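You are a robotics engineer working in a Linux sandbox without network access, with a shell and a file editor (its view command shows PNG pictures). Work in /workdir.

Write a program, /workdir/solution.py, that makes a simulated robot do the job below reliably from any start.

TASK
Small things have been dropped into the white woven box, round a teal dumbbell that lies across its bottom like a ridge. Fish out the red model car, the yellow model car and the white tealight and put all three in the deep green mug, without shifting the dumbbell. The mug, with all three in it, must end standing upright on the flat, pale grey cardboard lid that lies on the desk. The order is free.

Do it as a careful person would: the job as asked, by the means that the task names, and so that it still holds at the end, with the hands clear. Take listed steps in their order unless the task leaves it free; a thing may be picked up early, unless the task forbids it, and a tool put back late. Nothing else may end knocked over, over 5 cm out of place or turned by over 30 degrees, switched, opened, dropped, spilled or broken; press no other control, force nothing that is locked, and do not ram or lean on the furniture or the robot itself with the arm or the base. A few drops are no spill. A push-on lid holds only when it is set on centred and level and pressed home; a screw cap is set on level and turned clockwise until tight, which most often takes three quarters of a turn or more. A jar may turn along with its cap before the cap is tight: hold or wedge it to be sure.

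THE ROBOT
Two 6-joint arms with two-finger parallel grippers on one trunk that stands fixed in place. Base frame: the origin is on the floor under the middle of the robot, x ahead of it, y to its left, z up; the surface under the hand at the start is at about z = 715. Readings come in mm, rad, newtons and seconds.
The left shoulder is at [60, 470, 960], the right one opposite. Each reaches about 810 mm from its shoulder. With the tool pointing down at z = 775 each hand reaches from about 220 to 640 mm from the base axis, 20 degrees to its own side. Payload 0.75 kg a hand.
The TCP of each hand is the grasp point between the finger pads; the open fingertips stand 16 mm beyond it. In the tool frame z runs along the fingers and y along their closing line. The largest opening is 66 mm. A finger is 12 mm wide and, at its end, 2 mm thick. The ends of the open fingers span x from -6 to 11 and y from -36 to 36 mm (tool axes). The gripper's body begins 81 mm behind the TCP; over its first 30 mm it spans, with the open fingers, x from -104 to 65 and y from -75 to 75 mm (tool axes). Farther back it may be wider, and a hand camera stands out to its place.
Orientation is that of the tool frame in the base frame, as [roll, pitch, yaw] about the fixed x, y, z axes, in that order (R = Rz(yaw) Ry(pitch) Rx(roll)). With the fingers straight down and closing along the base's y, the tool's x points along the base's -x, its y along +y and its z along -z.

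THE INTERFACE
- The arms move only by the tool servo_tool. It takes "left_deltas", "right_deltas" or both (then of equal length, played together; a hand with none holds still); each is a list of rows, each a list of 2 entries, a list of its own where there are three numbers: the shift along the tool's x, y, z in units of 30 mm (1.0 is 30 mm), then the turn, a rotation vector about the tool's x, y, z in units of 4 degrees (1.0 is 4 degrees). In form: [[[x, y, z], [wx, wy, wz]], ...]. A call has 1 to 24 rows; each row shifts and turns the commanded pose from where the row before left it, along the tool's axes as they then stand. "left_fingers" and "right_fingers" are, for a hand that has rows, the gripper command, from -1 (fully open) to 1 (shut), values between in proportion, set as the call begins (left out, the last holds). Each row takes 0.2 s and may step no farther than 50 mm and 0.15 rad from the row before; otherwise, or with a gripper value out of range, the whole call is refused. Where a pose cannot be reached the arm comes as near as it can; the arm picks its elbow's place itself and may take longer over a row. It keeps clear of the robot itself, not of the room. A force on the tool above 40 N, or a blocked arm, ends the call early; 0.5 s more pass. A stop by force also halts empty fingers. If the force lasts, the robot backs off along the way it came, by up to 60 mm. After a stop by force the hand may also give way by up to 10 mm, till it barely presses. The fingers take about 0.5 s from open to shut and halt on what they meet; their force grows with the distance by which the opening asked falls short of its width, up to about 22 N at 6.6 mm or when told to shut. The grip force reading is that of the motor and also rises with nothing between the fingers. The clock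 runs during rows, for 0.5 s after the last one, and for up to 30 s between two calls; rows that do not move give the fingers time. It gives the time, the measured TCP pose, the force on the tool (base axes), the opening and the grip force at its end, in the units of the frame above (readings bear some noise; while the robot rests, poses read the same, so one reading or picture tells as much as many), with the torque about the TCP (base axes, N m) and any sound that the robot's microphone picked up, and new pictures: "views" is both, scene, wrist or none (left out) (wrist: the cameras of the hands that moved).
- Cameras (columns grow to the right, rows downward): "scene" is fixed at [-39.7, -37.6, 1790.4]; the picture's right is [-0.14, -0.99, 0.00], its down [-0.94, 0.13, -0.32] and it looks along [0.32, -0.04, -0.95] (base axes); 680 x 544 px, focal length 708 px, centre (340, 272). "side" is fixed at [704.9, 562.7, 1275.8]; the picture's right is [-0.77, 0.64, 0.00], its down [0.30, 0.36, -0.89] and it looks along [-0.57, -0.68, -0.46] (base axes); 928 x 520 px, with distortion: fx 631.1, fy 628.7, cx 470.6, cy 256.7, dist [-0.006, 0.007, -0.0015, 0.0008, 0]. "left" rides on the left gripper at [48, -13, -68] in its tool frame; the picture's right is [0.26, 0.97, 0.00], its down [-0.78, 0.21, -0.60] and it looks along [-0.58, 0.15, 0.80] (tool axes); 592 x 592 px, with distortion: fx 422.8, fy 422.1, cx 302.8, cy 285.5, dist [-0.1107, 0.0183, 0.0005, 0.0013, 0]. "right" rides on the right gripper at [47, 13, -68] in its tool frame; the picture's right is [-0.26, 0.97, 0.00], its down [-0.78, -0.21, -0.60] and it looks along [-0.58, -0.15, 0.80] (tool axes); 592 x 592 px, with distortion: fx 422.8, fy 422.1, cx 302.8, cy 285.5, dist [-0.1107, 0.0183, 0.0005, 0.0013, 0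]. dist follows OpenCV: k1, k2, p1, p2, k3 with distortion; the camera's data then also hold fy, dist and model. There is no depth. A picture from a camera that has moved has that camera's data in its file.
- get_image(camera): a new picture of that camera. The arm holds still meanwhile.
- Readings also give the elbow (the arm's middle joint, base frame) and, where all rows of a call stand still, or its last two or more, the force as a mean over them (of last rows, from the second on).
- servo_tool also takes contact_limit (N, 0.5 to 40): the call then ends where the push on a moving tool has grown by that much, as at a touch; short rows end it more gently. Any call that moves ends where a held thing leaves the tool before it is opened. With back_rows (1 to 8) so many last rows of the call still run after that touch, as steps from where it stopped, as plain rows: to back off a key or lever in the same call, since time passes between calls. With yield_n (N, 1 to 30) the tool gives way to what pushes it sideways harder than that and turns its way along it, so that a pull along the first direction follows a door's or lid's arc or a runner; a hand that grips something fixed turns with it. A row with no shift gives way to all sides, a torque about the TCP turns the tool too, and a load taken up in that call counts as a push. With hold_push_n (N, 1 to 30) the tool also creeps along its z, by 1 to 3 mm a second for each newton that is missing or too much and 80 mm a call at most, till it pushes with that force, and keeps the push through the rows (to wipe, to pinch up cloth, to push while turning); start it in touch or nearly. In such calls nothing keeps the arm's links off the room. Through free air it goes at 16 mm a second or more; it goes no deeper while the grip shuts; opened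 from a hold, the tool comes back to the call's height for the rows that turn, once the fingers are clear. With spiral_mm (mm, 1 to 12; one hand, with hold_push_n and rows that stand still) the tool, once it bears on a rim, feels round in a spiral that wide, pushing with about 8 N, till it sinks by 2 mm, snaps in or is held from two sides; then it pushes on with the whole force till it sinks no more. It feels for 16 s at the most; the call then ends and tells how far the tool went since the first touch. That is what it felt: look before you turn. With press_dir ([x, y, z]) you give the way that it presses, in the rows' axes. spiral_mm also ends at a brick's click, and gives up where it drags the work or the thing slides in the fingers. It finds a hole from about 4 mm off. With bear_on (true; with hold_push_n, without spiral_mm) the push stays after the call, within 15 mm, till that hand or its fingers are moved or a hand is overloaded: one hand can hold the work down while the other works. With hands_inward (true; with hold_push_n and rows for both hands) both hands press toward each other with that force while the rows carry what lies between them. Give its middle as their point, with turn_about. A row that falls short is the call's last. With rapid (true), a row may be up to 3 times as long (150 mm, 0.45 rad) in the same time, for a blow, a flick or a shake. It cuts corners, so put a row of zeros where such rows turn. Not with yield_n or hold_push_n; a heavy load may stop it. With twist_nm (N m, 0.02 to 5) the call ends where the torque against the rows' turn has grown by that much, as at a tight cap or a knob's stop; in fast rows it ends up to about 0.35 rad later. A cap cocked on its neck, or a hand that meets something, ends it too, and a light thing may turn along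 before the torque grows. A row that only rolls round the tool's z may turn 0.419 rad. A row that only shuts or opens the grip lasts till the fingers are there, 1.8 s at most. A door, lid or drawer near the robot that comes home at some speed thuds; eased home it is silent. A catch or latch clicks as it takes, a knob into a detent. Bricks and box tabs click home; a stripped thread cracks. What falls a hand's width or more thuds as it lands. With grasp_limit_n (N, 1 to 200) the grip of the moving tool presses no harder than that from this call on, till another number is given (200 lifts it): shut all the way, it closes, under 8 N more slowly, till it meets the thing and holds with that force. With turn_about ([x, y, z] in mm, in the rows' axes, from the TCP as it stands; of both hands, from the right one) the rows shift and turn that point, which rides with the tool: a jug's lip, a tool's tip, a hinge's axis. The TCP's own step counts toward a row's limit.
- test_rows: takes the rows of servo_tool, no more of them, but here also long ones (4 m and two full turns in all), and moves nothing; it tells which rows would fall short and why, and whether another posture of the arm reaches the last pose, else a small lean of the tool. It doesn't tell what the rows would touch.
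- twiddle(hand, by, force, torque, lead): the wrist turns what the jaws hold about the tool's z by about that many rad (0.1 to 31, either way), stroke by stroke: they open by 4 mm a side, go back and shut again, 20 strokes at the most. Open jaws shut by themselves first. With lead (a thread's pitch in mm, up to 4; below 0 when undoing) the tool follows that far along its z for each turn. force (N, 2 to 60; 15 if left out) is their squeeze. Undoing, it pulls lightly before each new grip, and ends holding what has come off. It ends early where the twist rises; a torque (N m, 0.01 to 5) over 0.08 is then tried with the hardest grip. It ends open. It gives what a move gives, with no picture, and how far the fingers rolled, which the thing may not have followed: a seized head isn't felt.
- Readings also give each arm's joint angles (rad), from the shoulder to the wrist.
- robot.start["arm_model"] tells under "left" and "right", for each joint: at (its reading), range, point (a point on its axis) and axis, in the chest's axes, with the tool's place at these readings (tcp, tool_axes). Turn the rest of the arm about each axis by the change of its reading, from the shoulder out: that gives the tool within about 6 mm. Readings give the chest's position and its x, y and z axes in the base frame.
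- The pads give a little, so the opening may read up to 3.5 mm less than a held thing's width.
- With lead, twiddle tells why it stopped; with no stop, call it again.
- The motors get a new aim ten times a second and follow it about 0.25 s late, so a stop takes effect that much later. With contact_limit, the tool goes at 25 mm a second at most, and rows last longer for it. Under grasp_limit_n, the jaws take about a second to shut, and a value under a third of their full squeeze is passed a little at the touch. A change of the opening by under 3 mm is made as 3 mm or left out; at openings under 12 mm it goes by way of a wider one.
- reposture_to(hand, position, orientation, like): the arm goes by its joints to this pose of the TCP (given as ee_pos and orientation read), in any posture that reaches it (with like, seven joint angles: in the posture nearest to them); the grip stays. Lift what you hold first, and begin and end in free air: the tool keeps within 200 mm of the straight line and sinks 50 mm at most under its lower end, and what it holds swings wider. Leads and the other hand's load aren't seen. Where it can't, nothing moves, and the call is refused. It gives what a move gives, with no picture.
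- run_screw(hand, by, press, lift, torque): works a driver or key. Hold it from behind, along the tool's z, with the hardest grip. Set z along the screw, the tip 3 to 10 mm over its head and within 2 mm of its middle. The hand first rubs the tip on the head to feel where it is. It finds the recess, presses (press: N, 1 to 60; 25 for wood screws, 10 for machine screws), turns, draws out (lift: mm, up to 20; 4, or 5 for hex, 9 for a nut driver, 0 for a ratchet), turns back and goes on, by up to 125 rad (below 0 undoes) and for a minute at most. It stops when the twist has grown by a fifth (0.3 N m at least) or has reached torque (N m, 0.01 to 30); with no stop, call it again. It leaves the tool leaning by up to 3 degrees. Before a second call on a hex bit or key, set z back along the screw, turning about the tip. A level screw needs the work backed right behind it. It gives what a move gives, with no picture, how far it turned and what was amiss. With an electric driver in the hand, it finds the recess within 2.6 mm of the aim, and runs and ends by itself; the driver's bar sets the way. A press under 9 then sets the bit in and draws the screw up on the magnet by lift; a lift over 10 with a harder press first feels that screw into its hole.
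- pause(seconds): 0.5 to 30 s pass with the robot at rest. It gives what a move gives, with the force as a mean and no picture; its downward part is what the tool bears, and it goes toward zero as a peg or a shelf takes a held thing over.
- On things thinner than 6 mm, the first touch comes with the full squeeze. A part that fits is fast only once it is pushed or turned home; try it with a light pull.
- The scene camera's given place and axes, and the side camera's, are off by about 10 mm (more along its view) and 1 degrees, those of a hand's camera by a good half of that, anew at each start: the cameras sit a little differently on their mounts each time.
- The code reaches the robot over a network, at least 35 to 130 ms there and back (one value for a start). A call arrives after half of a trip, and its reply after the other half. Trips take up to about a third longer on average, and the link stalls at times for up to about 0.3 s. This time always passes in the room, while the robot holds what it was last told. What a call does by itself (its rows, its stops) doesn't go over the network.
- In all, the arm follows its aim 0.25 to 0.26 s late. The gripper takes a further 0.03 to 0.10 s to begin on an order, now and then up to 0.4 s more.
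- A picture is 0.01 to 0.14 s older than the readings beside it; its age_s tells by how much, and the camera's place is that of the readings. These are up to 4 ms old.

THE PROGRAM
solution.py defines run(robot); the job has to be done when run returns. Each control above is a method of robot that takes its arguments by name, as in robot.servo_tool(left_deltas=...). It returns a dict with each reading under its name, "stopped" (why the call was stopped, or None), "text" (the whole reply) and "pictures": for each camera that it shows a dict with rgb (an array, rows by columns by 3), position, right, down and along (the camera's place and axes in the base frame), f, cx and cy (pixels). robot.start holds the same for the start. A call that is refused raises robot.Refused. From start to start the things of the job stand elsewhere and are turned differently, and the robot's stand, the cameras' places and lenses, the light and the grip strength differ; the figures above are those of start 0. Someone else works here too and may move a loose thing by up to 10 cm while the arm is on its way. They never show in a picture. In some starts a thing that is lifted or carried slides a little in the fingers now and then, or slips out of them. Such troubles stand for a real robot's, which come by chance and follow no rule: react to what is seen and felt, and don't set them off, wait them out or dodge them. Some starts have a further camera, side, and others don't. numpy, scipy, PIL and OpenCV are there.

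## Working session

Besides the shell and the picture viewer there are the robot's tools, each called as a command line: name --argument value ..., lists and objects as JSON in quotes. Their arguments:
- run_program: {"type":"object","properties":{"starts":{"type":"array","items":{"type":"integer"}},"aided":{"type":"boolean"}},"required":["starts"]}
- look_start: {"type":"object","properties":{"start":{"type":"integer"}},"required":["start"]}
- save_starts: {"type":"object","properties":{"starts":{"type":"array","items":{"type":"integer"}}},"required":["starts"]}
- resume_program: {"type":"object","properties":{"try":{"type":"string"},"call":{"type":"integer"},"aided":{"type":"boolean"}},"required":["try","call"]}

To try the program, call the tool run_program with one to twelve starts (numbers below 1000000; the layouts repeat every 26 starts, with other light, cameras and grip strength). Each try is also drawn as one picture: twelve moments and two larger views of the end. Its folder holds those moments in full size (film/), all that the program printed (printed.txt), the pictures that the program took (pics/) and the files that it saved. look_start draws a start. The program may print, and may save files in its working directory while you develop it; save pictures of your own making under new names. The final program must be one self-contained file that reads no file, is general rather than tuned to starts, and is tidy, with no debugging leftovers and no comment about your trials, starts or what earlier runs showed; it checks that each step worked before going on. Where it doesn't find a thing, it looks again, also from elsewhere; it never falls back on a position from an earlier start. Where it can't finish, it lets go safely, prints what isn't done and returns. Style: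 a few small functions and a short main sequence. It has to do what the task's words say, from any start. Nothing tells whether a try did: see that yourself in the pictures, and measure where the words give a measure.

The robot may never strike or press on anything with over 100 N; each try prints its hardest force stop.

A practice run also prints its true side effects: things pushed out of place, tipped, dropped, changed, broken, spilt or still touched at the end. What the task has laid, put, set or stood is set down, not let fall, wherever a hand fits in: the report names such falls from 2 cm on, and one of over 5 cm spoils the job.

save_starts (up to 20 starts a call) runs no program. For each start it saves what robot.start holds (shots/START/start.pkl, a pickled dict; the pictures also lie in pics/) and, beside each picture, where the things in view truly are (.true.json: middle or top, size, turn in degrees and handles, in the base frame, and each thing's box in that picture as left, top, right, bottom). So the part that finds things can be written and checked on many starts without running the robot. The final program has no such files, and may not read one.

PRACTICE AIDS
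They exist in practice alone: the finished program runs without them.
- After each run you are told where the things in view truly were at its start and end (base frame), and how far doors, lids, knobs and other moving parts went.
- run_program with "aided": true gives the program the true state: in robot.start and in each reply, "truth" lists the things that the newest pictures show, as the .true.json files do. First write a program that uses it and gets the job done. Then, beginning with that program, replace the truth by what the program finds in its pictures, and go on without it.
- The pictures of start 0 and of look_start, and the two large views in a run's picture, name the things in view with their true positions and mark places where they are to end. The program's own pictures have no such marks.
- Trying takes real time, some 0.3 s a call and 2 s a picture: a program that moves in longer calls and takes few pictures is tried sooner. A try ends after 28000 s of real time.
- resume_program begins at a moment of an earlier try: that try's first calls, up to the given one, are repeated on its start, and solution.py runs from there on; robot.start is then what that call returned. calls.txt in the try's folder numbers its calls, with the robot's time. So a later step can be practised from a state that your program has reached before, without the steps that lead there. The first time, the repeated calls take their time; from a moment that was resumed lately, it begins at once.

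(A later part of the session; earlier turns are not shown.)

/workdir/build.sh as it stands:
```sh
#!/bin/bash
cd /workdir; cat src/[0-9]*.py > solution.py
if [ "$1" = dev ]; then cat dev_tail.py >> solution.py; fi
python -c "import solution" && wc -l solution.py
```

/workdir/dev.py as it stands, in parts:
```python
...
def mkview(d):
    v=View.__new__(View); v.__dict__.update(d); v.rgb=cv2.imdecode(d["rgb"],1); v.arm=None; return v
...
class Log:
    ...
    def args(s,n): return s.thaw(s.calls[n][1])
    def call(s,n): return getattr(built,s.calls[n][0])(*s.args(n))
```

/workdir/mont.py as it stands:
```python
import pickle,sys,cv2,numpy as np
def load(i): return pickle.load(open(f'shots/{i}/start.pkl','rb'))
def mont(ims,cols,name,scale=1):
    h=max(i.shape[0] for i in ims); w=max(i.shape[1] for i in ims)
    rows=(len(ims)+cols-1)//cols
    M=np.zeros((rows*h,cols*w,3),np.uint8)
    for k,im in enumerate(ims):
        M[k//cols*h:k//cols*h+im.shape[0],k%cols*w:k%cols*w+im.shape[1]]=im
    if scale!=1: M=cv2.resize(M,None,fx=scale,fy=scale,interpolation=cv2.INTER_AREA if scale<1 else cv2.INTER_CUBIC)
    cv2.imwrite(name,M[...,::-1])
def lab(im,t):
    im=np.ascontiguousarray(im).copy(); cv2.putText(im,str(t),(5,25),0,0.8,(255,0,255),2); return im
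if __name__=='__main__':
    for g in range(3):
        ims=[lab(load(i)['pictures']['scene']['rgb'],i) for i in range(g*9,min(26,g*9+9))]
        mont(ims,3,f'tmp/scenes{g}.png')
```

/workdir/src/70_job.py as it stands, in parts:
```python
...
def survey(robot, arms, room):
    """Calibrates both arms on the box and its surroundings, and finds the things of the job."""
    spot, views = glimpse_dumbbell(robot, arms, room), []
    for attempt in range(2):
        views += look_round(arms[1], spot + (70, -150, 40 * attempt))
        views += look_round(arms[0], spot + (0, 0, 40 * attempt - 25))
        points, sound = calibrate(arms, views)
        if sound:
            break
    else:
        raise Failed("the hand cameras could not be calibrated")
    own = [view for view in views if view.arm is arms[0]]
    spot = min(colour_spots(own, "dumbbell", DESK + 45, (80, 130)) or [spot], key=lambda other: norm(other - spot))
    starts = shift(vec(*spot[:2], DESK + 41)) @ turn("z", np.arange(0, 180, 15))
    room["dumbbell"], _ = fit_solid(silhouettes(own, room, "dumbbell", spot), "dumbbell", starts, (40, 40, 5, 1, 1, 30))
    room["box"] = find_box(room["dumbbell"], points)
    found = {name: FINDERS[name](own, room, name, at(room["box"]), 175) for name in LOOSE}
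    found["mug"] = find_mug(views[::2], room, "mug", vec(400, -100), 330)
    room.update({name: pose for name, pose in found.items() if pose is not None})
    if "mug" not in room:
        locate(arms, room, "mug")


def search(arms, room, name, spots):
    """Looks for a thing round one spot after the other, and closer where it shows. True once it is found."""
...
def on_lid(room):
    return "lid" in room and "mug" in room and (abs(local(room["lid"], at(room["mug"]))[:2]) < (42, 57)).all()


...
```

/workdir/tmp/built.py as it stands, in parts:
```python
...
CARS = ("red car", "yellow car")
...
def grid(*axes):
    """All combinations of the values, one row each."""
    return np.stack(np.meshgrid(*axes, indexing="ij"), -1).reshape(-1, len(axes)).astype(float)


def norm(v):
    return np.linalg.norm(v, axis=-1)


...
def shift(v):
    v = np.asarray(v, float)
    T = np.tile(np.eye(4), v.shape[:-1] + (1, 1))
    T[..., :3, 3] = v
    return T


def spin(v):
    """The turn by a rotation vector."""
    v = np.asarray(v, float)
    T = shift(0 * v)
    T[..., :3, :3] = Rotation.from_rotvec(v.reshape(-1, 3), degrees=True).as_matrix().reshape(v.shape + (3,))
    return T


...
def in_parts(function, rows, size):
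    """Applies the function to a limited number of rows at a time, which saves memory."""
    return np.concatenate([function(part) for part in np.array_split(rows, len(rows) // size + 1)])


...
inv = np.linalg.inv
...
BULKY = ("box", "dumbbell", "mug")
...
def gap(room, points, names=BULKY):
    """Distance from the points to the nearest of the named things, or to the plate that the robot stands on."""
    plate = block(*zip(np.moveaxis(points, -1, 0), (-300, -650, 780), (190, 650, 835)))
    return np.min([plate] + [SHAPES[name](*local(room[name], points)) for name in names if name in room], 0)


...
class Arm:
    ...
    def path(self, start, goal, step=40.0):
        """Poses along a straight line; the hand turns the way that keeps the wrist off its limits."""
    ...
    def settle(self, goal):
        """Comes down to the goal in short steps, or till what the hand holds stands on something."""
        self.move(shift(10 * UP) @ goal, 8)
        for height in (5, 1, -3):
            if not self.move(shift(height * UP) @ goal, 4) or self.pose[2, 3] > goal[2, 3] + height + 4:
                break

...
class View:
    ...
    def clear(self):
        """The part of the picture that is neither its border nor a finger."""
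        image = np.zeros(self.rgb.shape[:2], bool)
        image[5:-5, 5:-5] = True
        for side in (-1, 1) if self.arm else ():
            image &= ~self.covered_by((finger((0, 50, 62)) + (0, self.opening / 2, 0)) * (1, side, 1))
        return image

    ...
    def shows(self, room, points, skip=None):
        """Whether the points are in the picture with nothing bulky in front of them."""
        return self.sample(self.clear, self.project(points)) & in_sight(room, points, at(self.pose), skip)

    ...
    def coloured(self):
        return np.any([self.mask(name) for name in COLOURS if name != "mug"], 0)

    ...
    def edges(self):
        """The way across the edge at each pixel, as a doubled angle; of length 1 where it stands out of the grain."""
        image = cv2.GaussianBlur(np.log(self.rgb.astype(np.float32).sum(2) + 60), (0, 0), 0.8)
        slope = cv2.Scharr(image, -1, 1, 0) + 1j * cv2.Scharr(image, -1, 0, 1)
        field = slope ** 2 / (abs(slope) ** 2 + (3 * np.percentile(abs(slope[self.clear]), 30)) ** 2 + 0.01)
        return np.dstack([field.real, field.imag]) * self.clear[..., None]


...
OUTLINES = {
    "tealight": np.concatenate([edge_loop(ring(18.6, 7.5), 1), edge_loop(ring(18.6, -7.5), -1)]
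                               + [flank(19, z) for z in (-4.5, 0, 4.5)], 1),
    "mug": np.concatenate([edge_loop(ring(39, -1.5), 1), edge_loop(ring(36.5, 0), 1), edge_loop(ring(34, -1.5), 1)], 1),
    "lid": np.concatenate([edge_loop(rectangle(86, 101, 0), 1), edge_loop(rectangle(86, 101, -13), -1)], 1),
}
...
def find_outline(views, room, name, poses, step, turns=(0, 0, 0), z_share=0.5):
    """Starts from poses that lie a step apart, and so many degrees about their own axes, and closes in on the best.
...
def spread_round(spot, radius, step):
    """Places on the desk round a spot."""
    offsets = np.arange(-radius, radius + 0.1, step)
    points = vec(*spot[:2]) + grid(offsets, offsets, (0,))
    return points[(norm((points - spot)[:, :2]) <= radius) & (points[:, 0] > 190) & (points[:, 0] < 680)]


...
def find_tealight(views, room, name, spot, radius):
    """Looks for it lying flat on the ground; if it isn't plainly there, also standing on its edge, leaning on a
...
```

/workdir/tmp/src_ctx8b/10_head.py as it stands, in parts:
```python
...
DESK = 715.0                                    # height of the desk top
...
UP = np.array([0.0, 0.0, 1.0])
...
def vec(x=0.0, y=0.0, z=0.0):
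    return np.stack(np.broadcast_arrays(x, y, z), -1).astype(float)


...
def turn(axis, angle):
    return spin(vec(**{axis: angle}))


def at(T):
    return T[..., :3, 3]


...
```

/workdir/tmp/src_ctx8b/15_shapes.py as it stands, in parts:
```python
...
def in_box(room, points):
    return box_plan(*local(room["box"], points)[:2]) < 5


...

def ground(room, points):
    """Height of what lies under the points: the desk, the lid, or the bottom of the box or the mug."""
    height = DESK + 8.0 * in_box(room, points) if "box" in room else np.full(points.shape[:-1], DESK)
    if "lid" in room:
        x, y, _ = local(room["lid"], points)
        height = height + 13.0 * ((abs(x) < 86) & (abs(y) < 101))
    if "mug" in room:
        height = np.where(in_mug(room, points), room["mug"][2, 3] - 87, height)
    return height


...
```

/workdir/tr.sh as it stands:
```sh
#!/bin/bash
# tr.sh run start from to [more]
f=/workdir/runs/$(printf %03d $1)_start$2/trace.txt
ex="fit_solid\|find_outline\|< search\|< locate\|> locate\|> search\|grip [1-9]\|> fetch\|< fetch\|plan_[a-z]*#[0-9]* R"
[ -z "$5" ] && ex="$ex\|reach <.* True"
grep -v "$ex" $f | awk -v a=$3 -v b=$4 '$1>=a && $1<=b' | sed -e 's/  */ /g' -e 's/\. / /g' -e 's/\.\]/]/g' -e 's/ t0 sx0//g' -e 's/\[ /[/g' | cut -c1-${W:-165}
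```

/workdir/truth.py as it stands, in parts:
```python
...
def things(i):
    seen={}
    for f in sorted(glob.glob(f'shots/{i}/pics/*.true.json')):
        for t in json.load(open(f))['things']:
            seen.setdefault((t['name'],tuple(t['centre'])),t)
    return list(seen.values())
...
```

```bash
cd /workdir && ./build.sh; cat > tmp/dr.sh <<'EOF'
#!/bin/bash
for f in /workdir/runs/$1_start*/trace.txt; do echo == $f; grep "FOUND\|PICK\|RAKE\|LOST\|GAVE\|STOP\|Trace\|Error" $f | sed -e 's/  */ /g' -e 's/\. / /g' -e 's/\.\]/]/g' -e 's/\[ /[/g' -e 's/tealight/T/' -e 's/red car/R/' -e 's/yellow car/Y/' -e 's/\.[0-9] / /g' -e 's/\.[0-9]\]/]/g' -e 's/ t0 sx0//' -e 's/FOUND/F/' -e 's/ left w.*//' | python -c "
import sys,re,numpy as np
for l in sys.stdin:
    l=l.strip()
    if ' F T' in l: l=re.sub(r'<.*> TRUE ','',l)
    elif ' F ' in l and 'None' not in l:
        p=np.array(re.search(r'<\[(.*?)\]',l)[1].split(),float); ts=l.split('TRUE')[-1].split(';')
        try: l=l.split('TRUE')[0]+min(ts,key=lambda t:np.linalg.norm(np.array(re.search(r'\[(.*?)\]',t)[1].split(),float)-p))
        except: pass
    print(l,end=' | ')
print()"; done
EOF
chmod +x tmp/dr.sh; tmp/dr.sh 046
```

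```text
1409 solution.py
== /workdir/runs/046_start20044/trace.txt
120 PICK FAILED T cost 9 | 141 F T [409 92 731] 0 score 0.45 | 141 RAKE T cost 154 | 191 F T [368 67 731] 0 score 0.58 | 218 PICKED T cost 10 tries 3 | 234 F T [382 87 731] 0 score 0.52 | 234 RAKE T cost 21 | 280 F T [363 67 731] 0 score 0.55 | 306 PICKED T cost 6 tries 2 | 327 F T [371 53 731] 0 score 0.64 | 349 PICKED R cost 6 tries 1 | 365 F R <[311 104 732] y-107>  [310 104 738] y-106 t0 | 392 PICKED T cost 10 tries 1 | 409 F T [390 54 731] 0 score 0.63 | 430 PICKED Y cost 1 tries 1 | 451 F Y <[320 244 731] y91 t1 sx0>  [321 244 738] y-90 t0  | 451 RAKE T cost 23 | 500 F T [378 59 731] 0 score 0.62 | 519 PICKED T cost 16 tries 2 | 538 F T [391 53 731] 0 score 0.63 | 557 PICKED R cost 11 tries 1 | 575 F R <[278 48 732] y103 t1 sx1>  [277 48 738] y-78 t0 | 575 RAKE T cost 28 | 626 F T [361 63 731] 0 score 0.59 | 651 PICKED T cost 7 tries 2 | 681 F T [368 57 731] 0 score 0.66 | 703 PICKED Y cost 1 tries 1 | 722 F Y <[308 245 731] y90 t1 sx0>  [309 244 738] y-90 t0  | 750 PICKED T cost 9 tries 1 | 766 F T [362 99 742] 90 score 0.48 | 789 PICKED R cost 14 tries 1 | 810 F R <[284 69 733] y91 t1 sx1>  [283 69 738] y-89 t0 | 833 PICKED T cost 8 tries 1 | 866 F T [326 119 742] 90 score 0.38 | 889 PICKED Y cost 3 tries 1 | 934 F Y None TRUE [314 175 738] y-84 t0 ; [282 69 738] y-87 t0 | 
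== /workdir/runs/046_start20045/trace.txt
122 PICKED T cost 7 tries 1 | 141 F T [413 5 731] 0 score 0.64 | 174 PICKED T cost 4 tries 1 | 190 F T [405 3 731] 0 score 0.64 | 211 PICK FAILED R cost 3 | 225 F R <[290 11 735] y90 t1 sx0>  [289 10 738] y-90 t0 | 225 RAKE R cost 63 | 273 F R <[327 22 737] y90 t2 sx2>  [326 20 738] y-90 t0 | 298 PICKED R cost 8 tries 3 | 316 F R <[318 5 737 ] y85 t1 sx1>  [317 3 738] y-96 t0 | 346 PICKED T cost 3 tries 1 | 365 F T [416 5 731] 0 score 0.61 | 390 PICKED Y cost 1 tries 1 | 421 F Y <[297 197 739] y-57 t85 sx0>  [301 197 738] y-53 t106  | 443 PICKED T cost 5 tries 1 | 462 F T [392 30 742] 90 score 0.43 | 486 PICKED R cost 15 tries 1 | 502 F R <[312 14 737] y94 t1 sx1>  [311 12 738] y-88 t0 | 518 PICKED T cost 2 tries 1 | 536 F T [387 43 742] 90 score 0.47 | 560 PICKED Y cost 14 tries 1 | 577 F Y <[332 181 742] y99 t1 sx1>  [332 179 734] y99 t180  | 607 PICKED T cost 1 tries 1 | 622 F T [394 55 742] 90 score 0.52 | 646 PICKED R cost 14 tries 1 | 662 F R <[293 12 742] y74 t90 sx1>  [287 12 739] y-109 t94 | 682 PICKED T cost 3 tries 1 | 700 F T [420 17 742] 90 score 0.45 | 724 PICKED Y cost 4 tries 1 | 757 F Y <[429 224 737 ] y-176 t1 sx0>  [429 222 738] y-177 t0  | 
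== /workdir/runs/046_start20046/trace.txt
127 PICKED T cost 7 tries 1 | 144 F T [397 50 731] 0 score 0.67 | 144 RAKE T cost 29 | 199 F T [387 52 731] 0 score 0.64 | 222 PICKED T cost 16 tries 2 | 243 F T [390 56 731] 0 score 0.63 | 270 PICKED R cost 3 tries 1 | 287 F R <[261 54 737] y88 t1 sx1>  [262 54 738] y-92 t0 | 312 PICKED T cost 16 tries 1 | 332 F T [404 86 731] 180 score 0.55 | 354 PICKED Y cost 1 tries 1 | 374 F Y <[313 211 737] y89 t3 sx3>  [315 211 738] y-90 t0  | 374 RAKE T cost 25 | 426 F T [390 82 731] 180 score 0.48 | 451 PICKED T cost 18 tries 2 | 472 F T [377 81 731] 180 score 0.53 | 500 !! STOP stopped in row 3 (left hand): the held thing left the tool; the commanded pose is now the measured one call 277 | 500 PICK FAILED R cost 10 | 519 F R <[262 50 737] y79 t1 sx1>  [263 49 738] y-101 t0 | 551 PICKED R cost 12 tries 2 | 570 F R <[261 50 737] y80>  [262 50 738] y-101 t0 | 600 PICKED T cost 6 tries 1 | 635 F T [289 96 731] 180 score 0.56 | 660 PICKED Y cost 3 tries 1 | 675 F Y <[310 203 737] y79 t2 sx2>  [312 202 738] y-101 t0  | 700 PICKED T cost 7 tries 1 | 734 F T [365 46 731] 180 score 0.69 | 772 !! STOP stopped in row 5 (left hand): the held thing left the tool; the commanded pose is now the measured one call 430 | 772 PICK FAILED R cost 9 | 805 F R <[325 49 744] y76 t2 sx1>  [326 48 734] y-103 t180 | 828 PICKED R cost 6 tries 2 | 845 F R <[392 57 745] y143 t1 sx1>  [393 57 734] y-38 t180 | 845 RAKE T cost 34 | 907 F T [377 28 731] 180 score 0.41 | 907 RAKE T cost 84 | 966 F T [366 30 731] 180 score 0.51 | 966 RAKE T cost 39 | 1016 F T [359 34 731] 180 score 0.62 | 1016 RAKE T cost 27 | 1062 F T [333 43 742] 90 score 0.59 | 1088 PICKED T cost 3 tries 5 | 1126 F T [419 29 759] 104 score 0.47 | 1126 RAKE Y cost 46 | 1168 F Y <[306 204 738] y79 t3 sx3>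  [309 204 738] y-102 t0  | 1189 PICKED Y cost 4 tries 2 | 1206 F Y <[336 234 737] y86 t1 sx1>  [338 233 738] y-94 t0  | 
== /workdir/runs/046_start20047/trace.txt
124 PICKED T cost 11 tries 1 | 141 F T [400 63 742] 90 score 0.36 | 166 PICKED T cost 15 tries 1 | 189 F T [359 42 731] 0 score 0.64 | 214 PICKED R cost 7 tries 1 | 231 F R <[271 58 730] y88>  [270 57 738] y-92 t0 | 264 PICKED T cost 13 tries 1 | 283 F T [346 77 731] 0 score 0.51 | 304 PICKED Y cost 1 tries 1 | 321 F Y <[296 83 750] y6 t89 sx2>  [296 88 754] y-177 t90  | 321 RAKE T cost 35 | 369 F T [394 57 731] 0 score 0.63 | 369 RAKE T cost 58 | 419 F T [383 57 731] 0 score 0.58 | 419 RAKE T cost 32 | 482 F T [382 60 731] 0 score 0.60 | 482 RAKE T cost 50 | 537 F T [385 57 731] 0 score 0.60 | 537 RAKE T cost 30 | 594 F T [387 55 731] 0 score 0.64 | 594 RAKE T cost 49 | 648 F T [384 58 731] 0 score 0.60 | 648 RAKE T cost 37 | 701 F T [383 57 731] 0 score 0.61 | 701 GAVE UP T | 701 RAKE R cost 49 | 719 F R <[270 70 731] y90 t1 sx0>  [269 70 738] y-90 t0 | 719 RAKE R cost 55 | 736 F R <[270 70 731] y91 t1 sx1>  [269 70 738] y-90 t0 | 736 RAKE R cost 44 | 752 F R <[270 70 730] y90 t1 sx0>  [269 70 738] y-90 t0 | 752 RAKE R cost 43 | 768 F R <[270 70 730] y90>  [269 70 738] y-90 t0 | 768 RAKE R cost 47 | 784 F R <[270 71 731] y90>  [269 70 738] y-90 t0 | 784 RAKE R cost 50 | 800 F R <[269 70 731] y90>  [269 70 738] y-90 t0 | 800 RAKE R cost 50 | 816 F R <[270 70 732 ] y90 t1 sx0>  [269 70 738] y-90 t0 | 816 GAVE UP R | 816 RAKE T cost 34 | 868 F T [379 62 731] 0 score 0.53 | 868 RAKE T cost 44 | 924 F T [380 62 731] 0 score 0.57 | 924 RAKE T cost 48 | 976 F T [381 62 731] 0 score 0.58 | 976 RAKE T cost 26 | 1037 F T [380 62 731] 0 score 0.56 | 1037 RAKE T cost 49 | 1094 F T [382 61 731] 0 score 0.58 | 1094 RAKE T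 cost 43 | 1150 F T [382 60 731] 0 score 0.58 | 1150 RAKE T cost 50 | 1201 F T [385 58 731] 0 score 0.60 | 1201 GAVE UP T | 1216 PICK FAILED Y cost 11 | 1234 F Y <[297 82 749] y2 t88 sx39>  [297 87 754] y-178 t90  | 1255 PICKED Y cost 6 tries 2 | 1290 F Y <[249 74 736] y86 t91 sx2>  [240 74 744] y83 t26  | 1290 RAKE T cost 29 | 1335 F T [355 66 731] 0 score 0.65 | 1366 PICKED T cost 7 tries 2 | 1398 F T [235 33 742] 90 score 0.51 | 1398 RAKE R cost 25 | 1447 F R <[325 76 730] y103>  [324 76 738] y-77 t0 | 1464 PICKED R cost 3 tries 2 | 1484 F R <[332 75 730] y-74 t1 sx1>  [331 75 738] y-74 t0 | 1484 RAKE T cost 85 | 1528 F T [245 34 731] 180 score 0.47 | 1528 RAKE T cost 109 | 1581 F T [280 43 731] 180 score 0.70 | 1581 RAKE T cost 24 | 1634 F T [283 41 731] 180 score 0.64 | 1658 PICKED T cost 19 tries 4 | 1678 F T [316 48 731] 180 score 0.65 | 1678 RAKE Y cost 150 | 1731 F Y <[263 79 731] y84 t1 sx0>  [262 78 738] y84 t0  | 1750 PICKED Y cost 18 tries 2 | 1768 F Y <[264 60 730] y86 t1 sx1>  [263 60 738] y85 t0  | 
```

```bash
cd /workdir && cat > tmp/zoff.py <<'EOF'
import sys,re; sys.path.insert(0,'/workdir')
from dev import *
R=[]
num=lambda s:np.array(s.split(),float)
for f in sorted(glob.glob('runs/*/trace.txt')):
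    d=f.split('/')[1]; run=int(d[:3])
    if run<17 or run in(18,19): continue
    t=open(f).read()
    try:
        db=num(re.search(r'find_box#\d+ <\[(.*?)\]',t)[1])[2]
        cars=[num(m)[2] for m in re.findall(r'find_car#[34] .*?-> <\[(.*?)\]',t)]
        tea=num(re.search(r'find_tealight#2 .*?-> <\[(.*?)\]',t)[1])[2]
        mug=num(re.search(r'find_mug#5 .*?-> <\[(.*?)\]',t)[1])[2]
        m=re.search(r'> pick L +tealight <\[(.*?)\].*?grip 0 -> (\S+) at \[(.*?)\] lag \[(.*?)\]',t,re.S)
        r6=re.findall(r'reach <\[(.*?)\].*?err \[(.*?)\] lag \[(.*?)\]',m[0])[-1]
        goal=num(r6[0])[2]-6
        L=pickle.load(open(f.replace('trace.txt','log.pkl'),'rb')); P=[a for n,a in L['calls'] if n=='find_box'][0][1]; c=[a for n,a in L['calls'] if n=='find_box'][0][0]
        R.append((db-756,np.mean(cars)-738,tea-731,mug-810,num(r6[1])[2],num(m[3])[2]-goal,num(m[4])[2],float(m[2])))
    except Exception as e: print(d,e); continue
    R[-1]=(d,)+R[-1]
R.sort(key=lambda r:r[2])
print('db car tea mug | err at +6, z at grip - goal, lag, width')
for r in R: print(r[0],np.array(r[1:]))
EOF
python tmp/zoff.py
```

```text
db car tea mug | err at +6, z at grip - goal, lag, width
017_start105 [-3.6 -9.4 -1.2 -1.7 -0.4 -1.5 -5.  37.3]
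020_start147 [-3.2 -9.3 -1.2 -1.7  0.5 -2.4 -7.9 37. ]
032_start10027 [-3.1 -9.2 -1.  -1.7 -1.2 -3.  -7.7 37.2]
045_start20042 [-2.9 -8.6 -1.2 -1.4  0.3 -3.  -5.7 37.7]
020_start138 [-0.9 -7.5 -1.2 -1.5  1.6 -1.8 -4.4 37.6]
046_start20047 [-1.5 -7.4 -1.2 -1.7 -1.3  0.4 -4.7 37.3]
020_start141 [-2.1 -7.3 -0.9 -1.7  0.4 -1.5 -4.9 37.1]
017_start114 [-1.  -7.  -1.2  0.1 -0.1 -2.9 -8.4 38.1]
033_start730031 [-1.4 -7.  -1.2 -1.7  0.4 -0.6 -6.8 37.7]
045_start20041 [-1.8 -6.6 -1.2 -1.6  0.3 -3.5 -6.  37.3]
017_start109 [-0.4 -6.  -1.2 -0.4  0.4 -2.1 -4.1 37.5]
017_start117 [-0.2 -6.  -1.1 -1.2 -0.7 -1.9 -6.2 37.8]
046_start20044 [  0.4  -5.9  -1.2   0.5   2.2  -4.8 -14.6   0. ]
017_start113 [ 0.2 -5.8 -1.2 -1.5  0.7 -1.6 -3.7 37.5]
033_start20033 [ 0.1 -5.8 -0.9  0.  -0.9 -1.9 -6.9 38.1]
033_start20040 [ 0.7 -5.2 -1.2  1.  -1.4 -1.7 -7.1 38.2]
020_start137 [ 0.8 -5.  -1.2 -0.5 -1.7  1.4 -5.9 37.7]
020_start148 [ 1.5 -4.5 -1.  -1.   0.5 -2.2 -5.4  0. ]
033_start20024 [ 0.9 -4.4 -1.2  0.7  0.  -1.4 -5.6 38.1]
032_start730031 [ 1.3 -4.3 -0.7 -1.1 -0.3 -0.5 -8.  38.3]
017_start107 [ 1.1 -4.2 -0.9 -0.6 -1.7  3.1 -5.7 37.3]
045_start20043 [ 1.1 -4.  -0.5  1.7  0.2 -2.  -9.8 38.1]
017_start110 [ 1.4 -4.  -1.   1.1 -0.8 -1.6 -6.8 37.7]
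020_start145 [ 1.6 -3.9 -1.2 -1.6 -1.4 -1.7 -3.6 37.4]
020_start134 [ 1.7 -3.7 -1.  -0.2 -0.3 -3.4 -4.9 36.5]
017_start116 [ 2.3 -3.7 -0.7 -0.8  0.1 -1.  -7.3 37.4]
020_start132 [ 2.8 -3.4  0.   1.1  0.6  0.3 -6.8 37.8]
017_start104 [ 3.4 -3.1  0.6  1.7 -0.6  2.1 -7.4 37.8]
020_start149 [ 2.6 -3.1 -0.6 -0.8 -5.3  7.1 -3.9  0. ]
032_start10030 [ 2.7 -3.  -0.3 -0.4 -0.7 -0.8 -8.8 38.5]
033_start10030 [ 2.5 -2.5  0.7 -0.8 -0.9 -0.6 -4.7 38.1]
017_start118 [  4.1  -2.    1.1   1.5  -0.9   1.  -10.   38.2]
020_start146 [ 4.3 -1.7  1.2  1.7 -1.   4.5 15.1  0. ]
046_start20045 [ 4.5 -1.6  2.   1.4  0.8 -0.4 -7.6 37.4]
033_start20021 [ 3.1 -1.3  0.2  1.7  1.1 -2.1 -5.7 38. ]
032_start10024 [ 4.2 -1.2  2.2  1.3 -0.8  0.1 -6.5 37.4]
046_start20046 [ 5.5 -0.5  2.2  1.7 -1.1  1.4 -7.9 37.9]
024_start10024 [ 4.4 -0.3  2.2  1.7 -0.3 -0.5 -5.4 38. ]
039_start30049 [  8.2   3.2   2.2   1.5  -0.9   4.  -10.   38.2]
```

```bash
cd /workdir && ./tr.sh 46 20044 84 142 all | cut -c1-150; for s in 146 148 149; do echo $s; ./tr.sh 20 $s 60 135 all | grep -A12 "> pick" | head -12| cut -c1-140; done
```

```text
 110 reach <[365.5 75.9 910 ] y91 l-6,8> True err [0.3 -0.9 -1.9] lag [2.1 -0 16.1] n 1 w 58.0
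 112 reach <[365.5 75.9 798 ] y91 l-6,8> True err [0.7 0.5 -1.5] lag [-1.9 4 -7.9] n 2 w 58.0
 112 recheck#8 v23 tealight -> <[372.3 72.6 728.9] y0> 0s TRUE [370 70 731] y-90 t0
 114 ** MOVED tealight [370 70 731] [398 82 731] yaw -99.0 tilt 0
 114 reach <[366.6 77 770 ] y91 l-6,8> True err [0.2 -0.6 0.7] lag [-2.4 5 -8.4] n 1 w 58.0
 117 reach <[366.6 77 749 ] y91 l-6,8> True err [1.4 -1.9 2.2] lag [-6.8 11.4 -18.1] n 4 w 58.0
 120 ** MOVED tealight [398 82 731] [409 92 731] yaw -82.0 tilt 0
 120 grip 0 -> 0.0 at [361.9 76.8 738.2] lag [-2.1 11.7 -14.6]
 120 < pick -> None 0s TRUE [409 92 731] y-82 t0
 120 PICK FAILED tealight cost 9
 122 reach <[361.9 76.8 910 ] y91 l-5,9> True err [2.9 4.9 -9.3] lag [1.6 -1.3 15.3] n 1 w 0.0
 141 FOUND tealight <[410.9 93.7 729.3] y0 t5 sx0> TRUE [409 92 731] 0 score 0.45
 141 find_car#10 (v24 v25 v26 v27) red car [291.2 69.9 732.9] 100 -> <[291.5 70.1 733 ] y90 t1 sx1> 0s TRUE [330 230 738] y-90 t0 ; [290 70 738] y-90 
 141 find_car#11 (v24 v25 v26 v27) yellow car [330.1 231 731.4] 100 -> <[330.5 230.7 732.7] y91> 0s TRUE [330 230 738] y-90 t0 ; [290 70 738] y-90 t0
 141 plan_grasp#12 L tealight -> (<[406 92.6 744.3] y57 l-23,-15> 45.57 153.80) 1s 
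 141 RAKE tealight cost 154
 141 > rake (L R) tealight
 141 plan_rake#14 L tealight -> (<[411 88.7 757.5] y-63 l-28,9> [-50 -25 0] 17.75) 1s 
146
 81 > pick L tealight <[468.6 116.7 744.8] y103 l-12,8> 50.60
 111 reach <[468.6 116.7 910 ] y103 l-12,8> True err [-0.2 2.6 -4 ] lag [-2.3 -2 14.3] n 1 w 50.9
 113 ** MOVED tealight [470 120 731] [484 116 731] yaw -91.0 tilt 0
 113 ** MOVED tealight [484 116 731] [516 107 731] yaw -93.0 tilt 0
 114 reach <[468.6 116.7 799.8] y103 l-12,8> True err [0.3 0.6 -0.1] lag [-1.7 5.2 -7.2] n 3 w 50.9
 114 recheck#8 v23 tealight -> None 0s TRUE [516 107 731] y-93 t0
 114 < pick -> None 0s TRUE [516 107 731] y-93 t0
 116 reach <[468.9 117.3 910 ] y103 l-13,8> True err [1.8 -0.4 -1 ] lag [1.9 1.1 16 ] n 1 w 50.9
 133 find_tealight#9 (v24 v25 v26 v27) tealight [468.9 117.3 735 ] 170 -> <[518.7 97.9 733.2] y0> 1s TRUE [516 107 731] y-93 t0
 133 find_car#10 (v24 v25 v26 v27) red car [392 113.3 736.8] 100 -> <[392.8 113.5 737.7] y89 t1 sx1> 0s TRUE [430 280 738] y-90 t0 ; [390 12
 133 plan_grasp#11 L tealight -> (<[515.2 102.3 747.9] y-8 l-23,19> 46.62 72.74) 1s 
 133 plan_rake#13 L tealight -> (<[518.2 103.3 760 ] y-12 l-20,20> [-55 10 0] 13.48) 1s 
148
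 84 > pick L tealight <[417.4 73.3 744.4] y89 l-10,11> 49.73
 112 reach <[417.4 73.3 910 ] y89 l-10,11> True err [-1.1 -0.2 -0.4] lag [-1.1 2.5 -9.3] n 1 w 49.9
 114 reach <[417.4 73.3 799.4] y89 l-10,11> True err [-1.3 -0.4 1.7] lag [-1.3 4.2 -10.8] n 1 w 49.9
 114 recheck#8 v23 tealight -> <[419.3 68.4 731.1] y0> 0s TRUE [420 70 731] y-90 t0
 115 ** MOVED tealight [420 70 731] [388 34 731] yaw -93.0 tilt 0
 115 reach <[416.8 73.8 771.4] y89 l-10,11> True err [-0.1 -0.1 -2.1] lag [-1.8 4.6 -8.5] n 1 w 49.9
 116 reach <[416.8 73.8 750.4] y89 l-10,11> True err [-0.4 -0.8 0.5] lag [1.6 2.1 -5.6] n 1 w 49.9
 120 grip 0 -> 0.0 at [418 73.7 742.2] lag [0.4 2.3 -5.4]
 120 < pick -> None 0s TRUE [388 34 731] y-93 t0
 122 reach <[418 73.7 910 ] y89 l-10,11> True err [-0.3 1.6 -6.2] lag [3.1 -1.8 19.4] n 1 w 0.0
 135 find_tealight#9 (v24 v25 v26 v27) tealight [418 73.7 735 ] 170 -> <[387.3 32 729.8] y0> 1s TRUE [388 34 731] y-93 t0
 135 find_car#10 (v24 v25 v26 v27) red car [339.9 68.3 733.9] 100 -> <[340 68.3 733.6] y89 t1 sx1> 0s TRUE [380 230 738] y-90 t0 ; [340 70 7
149
 84 > pick L tealight <[421.4 74.9 744.9] y93 l-11,11> 51.50
 111 reach <[421.4 74.9 910 ] y93 l-11,11> True err [0.7 0.6 -2.4] lag [-2 -0.8 12.8] n 1 w 51.0
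 113 ** MOVED tealight [420 70 731] [465 30 731] yaw -93.0 tilt 0
 113 reach <[421.4 74.9 799.9] y93 l-11,11> True err [-0 0 -1.3] lag [-2.5 3.5 -8.4] n 2 w 51.0
 113 recheck#8 v23 tealight -> None 0s TRUE [465 30 731] y-93 t0
 113 < pick -> None 0s TRUE [465 30 731] y-93 t0
 115 reach <[421.3 74.9 910 ] y93 l-11,11> True err [0.7 0.5 -5.3] lag [1.5 -2.2 19.3] n 1 w 51.0
 133 find_tealight#9 (v24 v25 v26 v27) tealight [421.3 74.9 735 ] 170 -> <[468.7 29.5 733.2] y0> 1s TRUE [465 30 731] y-93 t0
```

```bash
cd /workdir && grep -n "DESK" src/*.py | cut -c1-150 | grep -v "SPOTS"; cat > tmp/zoff2.py <<'EOF'
import sys,re; sys.path.insert(0,'/workdir')
from dev import *
R=[]
for f in sorted(glob.glob('runs/*/log.pkl')):
    d=f.split('/')[1]; run,s=int(d[:3]),int(d.split('start')[1])
    if run<17 or run>33 or run in(18,19): continue
    L=Log(run,s); out=[]
    for n,(name,a) in enumerate(L.calls):
        if name in('find_lid','find_mug') and n>6:
            A=L.args(n); p=L.call(n)
            if p is None or A[0][0].side!='right': continue
            o=np.arange(-4,5,2); q,sc=find_outline(A[0],A[1],A[2],shift(grid(o,o,np.arange(-10,11,2)))@p,2)
            out.append((A[2],q[2,3]-(728 if A[2]=='lid' else 810+13*(p[2,3]>817)))); db=A[1]['dumbbell'][2,3]
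    if out: R.append((db-757.5,np.mean([z for k,z in out if k=='lid']),np.mean([z for k,z in out if k=='mug'])))
R=np.array(R); R=R[np.isfinite(R).all(1)]; print(R[np.argsort(R[:,0])].T); print(R.mean(0),R.std(0),(R-R[:,:1]).std(0))
EOF
python tmp/zoff2.py 2>&1 | grep -v Warn
```

```text
src/10_head.py:13:DESK = 715.0                                    # height of the desk top
src/15_shapes.py:69:    height = DESK + 8.0 * in_box(room, points) if "box" in room else np.full(points.shape[:-1], DESK)
src/50_find.py:76:    for centre in colour_spots(views, name, DESK + 22, (10, 65)):
src/50_find.py:92:    points = points[(norm((points - at(dumbbell))[:, :2]) < 260) & (abs(points[:, 2] - DESK - 90) < 50)]
src/50_find.py:96:        return shift(vec(*(at(dumbbell)[:2] + x[:2]), DESK)) @ turn("z", bearing(dumbbell[:3, 0]) + x[2])
src/55_outline.py:125:    points = spread_round(spot, radius, 8) + (DESK + 13) * UP
src/70_job.py:41:        for spot in colour_spots(views, "dumbbell", DESK + 50, (45, 140)):
src/70_job.py:58:    spot = min(colour_spots(own, "dumbbell", DESK + 45, (80, 130)) or [spot], key=lambda other: norm(other - spot))
src/70_job.py:59:    starts = shift(vec(*spot[:2], DESK + 41)) @ turn("z", np.arange(0, 180, 15))
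src/70_job.py:224:    below = vec(*at(grasp if kept else arm.pose)[:2], DESK + 20)
src/70_job.py:280:            hand = shift(vec(*rim[:2], DESK + 130 + slid) - start) @ pinch
src/70_job.py:286:            arm.settle(shift(vec(*at(room["mug"])[:2], DESK + 95 + 13 * on_lid(room) + slid) - start) @ pinch)
src/70_job.py:304:        carry_mug(arms[1], room, vec(*at(room["lid"])[:2], DESK + 108), tried)
src/70_job.py:310:    return [name for name in high if not stowed(arms, arms[1], room, name, at(room["mug"]) * (1, 1, 0) + DESK * UP)]
[[-5.1 -4.7 -4.6 -3.6 -2.9 -2.5 -2.4 -1.9 -1.7 -1.4 -1.3 -0.8 -0.7 -0.6 -0.4 -0.2 -0.1  0.   0.1  0.2  0.8  1.   1.1  1.2  1.3  1.6  1.9  2.6  2.7  2.8  2.9]
 [-6.9 -5.7 -4.8 -2.  -2.7 -2.8 -3.5 -2.8 -3.7 -3.2 -3.1 -0.8 -2.1 -2.8 -3.7 -3.5 -0.5 -1.8 -4.9 -3.  -1.6 -1.9 -1.1 -1.7 -2.7 -4.7  1.1 -1.5 -0.2  0.1 -0.1]
 [-6.5 -9.8 -8.9 -6.2 -5.1 -4.9 -1.7 -5.1 -0.6  1.2 -7.1 -6.  -5.7 -2.7 -2.3 -8.  -4.7 -3.8 -7.2 -4.1  2.7 -3.7  0.2  1.2 -7.5 -1.6 -4.5 -1.5  2.4  0.1 -1.8]]
[-0.5 -2.5 -3.7] [2.2 1.8 3.3] [0.  1.6 2.8]
```

```bash
cd /workdir && python - <<'EOF'
def edit(p,*pairs):
    s=open(p).read()
    for a,b in pairs:
        assert s.count(a)==1,a
        s=s.replace(a,b)
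    open(p,'w').write(s)
edit('src/10_head.py',("# height of the desk top","# rough height of the desk top"))
edit('src/15_shapes.py',('''def ground(room, points):''','''def desk(room):
    """The measured height of the desk top."""
    return room["box"][2, 3]


def ground(room, points):'''),('''DESK + 8.0 * in_box(room, points) if "box" in room else np.full(points.shape[:-1], DESK)''','desk(room) + 8.0 * in_box(room, points)'))
edit('src/50_find.py',("shift(vec(*(at(dumbbell)[:2] + x[:2]), DESK))","shift(at(dumbbell) + (*x[:2], -42.5))"))
edit('src/55_outline.py',("(DESK + 13) * UP","(desk(room) + 13) * UP"))
edit('src/70_job.py',("DESK + 130 + slid","desk(room) + 130 + slid"),("""            arm.settle(shift(vec(*at(room["mug"])[:2], DESK + 95 + 13 * on_lid(room) + slid) - start) @ pinch)
""","""            rim = vec(*at(room["mug"])[:2], desk(room) + 95 + 13 * on_lid(room))
            arm.settle(shift(rim + slid * UP - start) @ pinch)
"""))
EOF
cat > tmp/teadata.py <<'EOF'
import sys; sys.path.insert(0,'/workdir')
from dev import *
from truth import things
C=[]
for f in sorted(glob.glob('/workdir/runs/*/log.pkl')):
    d=f.split('/')[-2]; run,s=int(d[:3]),int(d.split('start')[1])
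    if run<15 or run in (18,19): continue
    L=pickle.load(open(f,'rb')); V=L['views']
    for n,(name,a) in enumerate(L['calls']):
        if name not in('find_tealight','tea_case') or len(a[0])>4: continue
        vs=[V[v[1]] for v in a[0]]; room=dict(a[1]); room['box']=room['box'].copy(); room['box'][2,3]=room['dumbbell'][2,3]-42.5
        if name=='tea_case': c,tilt=a[4],a[5]
        else:
            t=next((v['truth']['tealight'][0] for v in vs[::-1] if 'tealight' in v['truth']),None)
            if t is None: c,tilt=None,None
            else:
                db=np.array([x for x in things(s%26) if x['name']=='woven box'][0]['centre'])+(0,0,-26)
                c,tilt=np.array(t['centre'])+at(room['dumbbell'])-db-(0,0,3),t['tilt']
        C.append(dict(id=f'{d}#{n}',views=vs,room=room,spot=a[3],c=c,tilt=tilt,arms=L['arms']))
pickle.dump(C,open('/workdir/tmp/teadata.pkl','wb'))
print(len(C),sum(c['c'] is None for c in C),sum(c['c'] is not None and (10<c['tilt']<170 or c['c'][2]>745) for c in C))
EOF
python tmp/teadata.py
cat > tmp/teaeval.py <<'EOF'
import sys; sys.path.insert(0,'/workdir')
from dev import *
def cases():
    for C in pickle.load(open('/workdir/tmp/teadata.pkl','rb')):
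        V=[]
        for d in C['views']:
            v=mkview(d); v.arm=types.SimpleNamespace(mount=C['arms'][d['side']][1]); V.append(v)
        C['V']=V; C['odd']=C['c'] is not None and (10<C['tilt']<170 or C['c'][2]>745)
        yield C
def at_truth(C):
    c,t=C['c'],C['tilt']
    P=shift(c+grid(*[np.arange(-6,7,3)]*2,(-3,0,3)))[:,None]@turn('z',np.arange(0,360,15 if 10<t<170 else 360))@turn('x',t)
    return built.find_outline(C['V'],C['room'],'tealight',P.reshape(-1,4,4),3,(10,10,0),1)
if __name__=='__main__':
    out={}
    for C in cases():
        if C['c'] is None: continue
        n=sum(v.shows(C['room'],C['c']+9*UP) for v in C['V'])
        p,s=at_truth(C); out[C['id']]=(p,s,n,C['odd'])
    pickle.dump(out,open('/workdir/tmp/teatrue.pkl','wb'))
    for odd in (0,1): print(np.sort([int(100*s) for p,s,n,o in out.values() if o==odd and n>=3]))
    print([(k,round(s,2),n) for k,(p,s,n,o) in out.items() if s<0.4 and n>=3])
EOF
python tmp/teaeval.py
```

```text
111 0 26
Still running in the background as job /tmp/bash_jobs.1000/fa984e6380d3 (pid 21071).
```

```bash
cd /workdir && free -m | head -2; sed -i 's/^        yield C/        yield C; del C["V"]/' tmp/teaeval.py && export OMP_NUM_THREADS=1 OPENBLAS_NUM_THREADS=1 && time python tmp/teaeval.py
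```

```text
               total        used        free      shared  buff/cache   available
Mem:            3984         248        3827          13          64        3736
[30 30 39 41 43 45 45 47 47 48 50 50 51 51 51 52 53 53 53 53 53 53 54 54 54 54 55 55 55 55 56 56 57 57 57 58 58 58 58 58 58 58 58 58 58 59 59 59 59 59 59 60 60 60 60 60 61 61 61 62 62 62 62 62 62 63 63 63 63 63 64 64 64
 64 64 64 64 64 65 66 66 68 69 72]
[35 37 39 43 44 45 45 45 46 47 47 48 51 51 52 58 58 59 61 66 68]
[('020_start149#10', np.float64(0.4), np.int64(3)), ('045_start20042#25', np.float64(0.4), np.int64(4)), ('045_start20043#24', np.float64(0.3), np.int64(4)), ('045_start20043#25', np.float64(0.3), np.int64(4)), ('046_start20044#110', np.float64(0.38), np.int64(4)), ('046_start20047#9', np.float64(0.35), np.int64(4))]
real	4m49.780s
user	4m28.445s
sys	0m21.504s
```

```bash
cd /workdir && export OMP_NUM_THREADS=1 OPENBLAS_NUM_THREADS=1 && cat > tmp/prof.py <<'EOF'
from teaeval import *
import cProfile,pstats
for C in cases():
    if C['id']=='045_start20042#25': break
pr=cProfile.Profile(); pr.enable(); find_tealight(C['V'],C['room'],'tealight',C['spot'],170); pr.disable()
pstats.Stats(pr).sort_stats('tottime').print_stats(10)
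EOF
cd tmp; python prof.py | tail -18 | cut -c1-130
```

```text
         87352 function calls (87208 primitive calls) in 11.925 seconds

   Ordered by: internal time
   List reduced from 222 to 10 due to restriction <10>

   ncalls  tottime  percall  cumtime  percall filename:lineno(function)
      904    3.064    0.003    3.066    0.003 /workdir/tmp/built.py:402(project)
      588    1.986    0.003    1.994    0.003 /workdir/tmp/built.py:66(place)
     3276    1.205    0.000    1.205    0.000 {method 'reduce' of 'numpy.ufunc' objects}
      145    1.184    0.008    9.351    0.064 /workdir/tmp/built.py:699(outline_fit)
      748    0.833    0.001    1.790    0.002 /workdir/tmp/built.py:419(sample)
     1234    0.574    0.000    1.333    0.001 /workdir/tmp/built.py:116(block)
     2244    0.443    0.000    0.957    0.000 /workdir/tmp/built.py:420(<genexpr>)
      528    0.360    0.001    0.379    0.001 /workdir/tmp/built.py:153(local)
      153    0.247    0.002    0.247    0.002 {GaussianBlur}
```

```bash
cd /workdir && cat > tmp/teavar.py <<'EOF'
from teaeval import *
from functools import lru_cache
cv2.setNumThreads(1)
OPT=dict(pen=1.0,zero=0,bal=0,blank=0.7,keeps=(60,20,6,3,1,1),nms=0,b0=0.4)
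f4=np.float32
def outline_fit(view, name, poses, blur):
    middle, along, side, face = OUTLINES[name]
    rounded, scale = (side * face).sum(1) > 0.5, view.scale(at(poses))
    c=view.__dict__.setdefault('cache',{}); sig=round(max(0.5, blur * np.median(scale)),1)
    if sig not in c: F=cv2.GaussianBlur(view.edges.astype(f4), (0, 0), sig); c[sig]=F,norm(F)
    field,mag=c[sig]
    M=np.moveaxis(view.K @ (inv(view.pose) @ poses)[:, :3], 1, 0).astype(f4).reshape(-1,4)
    def px(points):
        p=(M @ np.c_[points,np.ones(len(points))].T.astype(f4)).reshape(3,len(poses),-1); return p[:2]/np.maximum(p[2],1)
    def sample(image,p): return cv2.remap(image,p[0],p[1],cv2.INTER_NEAREST,borderMode=cv2.BORDER_REPLICATE)
    pixels=px(middle); du,dv=px(middle+along)-pixels
    eye = np.einsum("nji,nj->ni", poses[:, :3, :3], at(view.pose) - at(poses))
    first, second = (eye @ normal.T > (middle * normal).sum(1) for normal in (side, face))
    shown = np.where(rounded, first ^ second, first | second) & (sample(view.clear.view(np.uint8), pixels)>0)
    s=sample(field,pixels); L2=du*du+dv*dv+f4(1e-9); ec,es=(dv*dv-du*du)/L2,-2*du*dv/L2
    fit=s[...,0]*ec+s[...,1]*es
    facing = eye @ (face.T * ~rounded) > 0.5 * norm(eye)[:, None]
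    col=sample(view.coloured.view(np.uint8),px(middle*(0.85,0.85,1)))>0
    fit=fit-f4(OPT['blank'])*sample(mag,px(middle*(0.55,0.55,1)))*facing
    fit=np.where(col,(0 if OPT['zero'] else fit)-f4(OPT['pen']),fit)
    w=shown*np.sqrt(L2)/scale[:,None].astype(f4)
    W=w.sum(1); T=(w*fit).sum(1)
    if OPT['bal']:
        r=w*(fit-(T/(W+1e-6))[:,None]); T=T-OPT['bal']*np.hypot((r*ec).sum(1),(r*es).sum(1))
    return W,T
def outline_score(views, room, name, poses, blur):
    total, count = np.zeros(len(poses)), np.zeros(len(poses))
    centres,back=np.unique((at(poses)/3).round(),axis=0,return_inverse=True)
    for view in views:
        k=np.flatnonzero(view.shows(room,centres*3+9*UP)[back.ravel()])
        if len(k):
            W,T = outline_fit(view, name, poses[k], blur); total[k]+=T; count[k]+=W
    return total / (count + 8 * len(views))
def find_outline(views, room, name, poses, step, turns=(0, 0, 0), z_share=0.5, first=None):
    moves = np.unique(grid(*[(-1, 0, 1)] * 6) * (step, step, step * z_share, *turns), axis=0)
    for i,keep in enumerate(OPT['keeps']):
        score = first if i==0 and first is not None else in_parts(partial(outline_score, views, room, name, blur=0.4 * step), poses, 4000)
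        order=np.argsort(-score)
        if OPT['nms'] and i<2: order=order[np.sort(np.unique(at(poses[order])//OPT['nms'],axis=0,return_index=True)[1])]
        best = poses[order[:keep], None]
        step, moves = step * 0.55, moves * 0.55
        poses = (shift(moves[:, :3]) @ best @ spin(moves[:, 3:])).reshape(-1, 4, 4)
    return best[0, 0], score.max()
def cands(C):
    views,room=C['V'],C['room']
    rests, floor = partial(tealight_rests, views, room), spread_round(C['spot'], 170, 3)
    floor = floor + vec(z=ground(room, floor))
    beside = floor[gap(room, floor + 15 * UP, BULKY + CARS) < 22]
    raised = (beside[:, None] + vec(z=np.arange(10, 76, 4))).reshape(-1, 3)
    raised = raised[abs(gap(room, raised, ("dumbbell",) + CARS) + 2) < 4]
    return rests(floor),np.concatenate([rests(floor, [90], range(0, 180, 20)), rests(beside, (25, 45, 65), range(0, 360, 30)),rests(raised), rests(raised, [25], range(0, 360, 60))])
def evaluate(variants,part):
    T=pickle.load(open('/workdir/tmp/teatrue.pkl','rb')); out={}
    ids=[k for k,(p,s,n,o) in T.items() if n>=3 and (o or s<0.5)]+[k for k,(p,s,n,o) in T.items() if n<3]; ids=ids[part::2]
    base=dict(OPT)
    for C in cases():
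        if C['id'] not in ids: continue
        flat,odd=cands(C); p=T[C['id']][0]
        for name,o in variants.items():
            OPT.update(base); OPT.update(o); r=[]
            for P,a in((flat,(3,)),(odd,(3,(15,15,0),1))):
                s0=in_parts(partial(outline_score,C['V'],C['room'],'tealight',blur=OPT['b0']*3),P,4000)
                q,s=find_outline(C['V'],C['room'],'tealight',P,*a,first=s0); hit=norm(at(q)-at(p))<10
                far=norm(at(P)-at(p))>25
                r+=[s if hit else -s, find_outline(C['V'],C['room'],'tealight',P[far],*a,first=s0[far])[1] if hit else s]
            out[C['id'],name]=(T[C['id']][2],T[C['id']][3],*r)
    return out
if __name__=='__main__':
    V=eval(sys.argv[2]); pickle.dump(evaluate(V,int(sys.argv[1])),open(f'/workdir/tmp/teares{sys.argv[1]}.pkl','wb'))
EOF
cat > tmp/teashow.py <<'EOF'
import pickle,numpy as np
R={}
for p in(0,1): R.update(pickle.load(open(f'/workdir/tmp/teares{p}.pkl','rb')))
I=lambda a:' '.join('%d'%round(100*x) for x in a)
for name in dict.fromkeys(k[1] for k in R):
    A=np.array([v for k,v in R.items() if k[1]==name],float); ok=A[:,0]>=3
    print(name,'\n  flat true',I(np.sort(A[ok&(A[:,1]==0),2])),'| phantoms',I(np.sort(A[:,3])[-6:]))
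    print('  odd true',I(np.sort(A[ok&(A[:,1]==1),4])),'| phantoms',I(np.sort(A[:,5])[-10:]),'median',I([np.median(A[:,5])]))
EOF
cat > tmp/tv.sh <<'EOF'
#!/bin/bash
cd /workdir/tmp; export OMP_NUM_THREADS=1 OPENBLAS_NUM_THREADS=1
python teavar.py 0 "$1" & sleep 4; python teavar.py 1 "$1"; wait; python teashow.py
EOF
chmod +x tmp/tv.sh; time tmp/tv.sh "{'base':{}, 'bal':dict(bal=1,nms=6), 'balzero':dict(bal=1,nms=6,zero=1,pen=0.2)}"
```

```text
base 
  flat true 29 30 35 39 40 43 44 46 47 47 | phantoms 14 15 16 17 25 36
  odd true -44 36 37 40 43 44 45 45 45 46 48 48 51 52 52 58 59 59 61 67 69 | phantoms 37 37 37 38 38 39 39 40 44 45 median 32
bal 
  flat true 16 22 24 30 30 33 37 37 39 40 | phantoms 8 8 9 9 9 19
  odd true -34 32 32 34 36 36 37 41 42 42 42 44 46 46 47 50 51 54 55 61 65 | phantoms 26 27 27 29 30 30 30 30 33 34 median 23
balzero 
  flat true 23 26 27 31 33 35 37 39 39 40 | phantoms 13 14 15 15 17 19
  odd true -34 32 36 36 36 37 41 41 42 42 42 44 44 46 47 50 51 54 55 61 65 | phantoms 29 30 30 30 31 31 32 32 33 34 median 26
real	2m31.826s
user	4m34.731s
sys	0m11.289s
```

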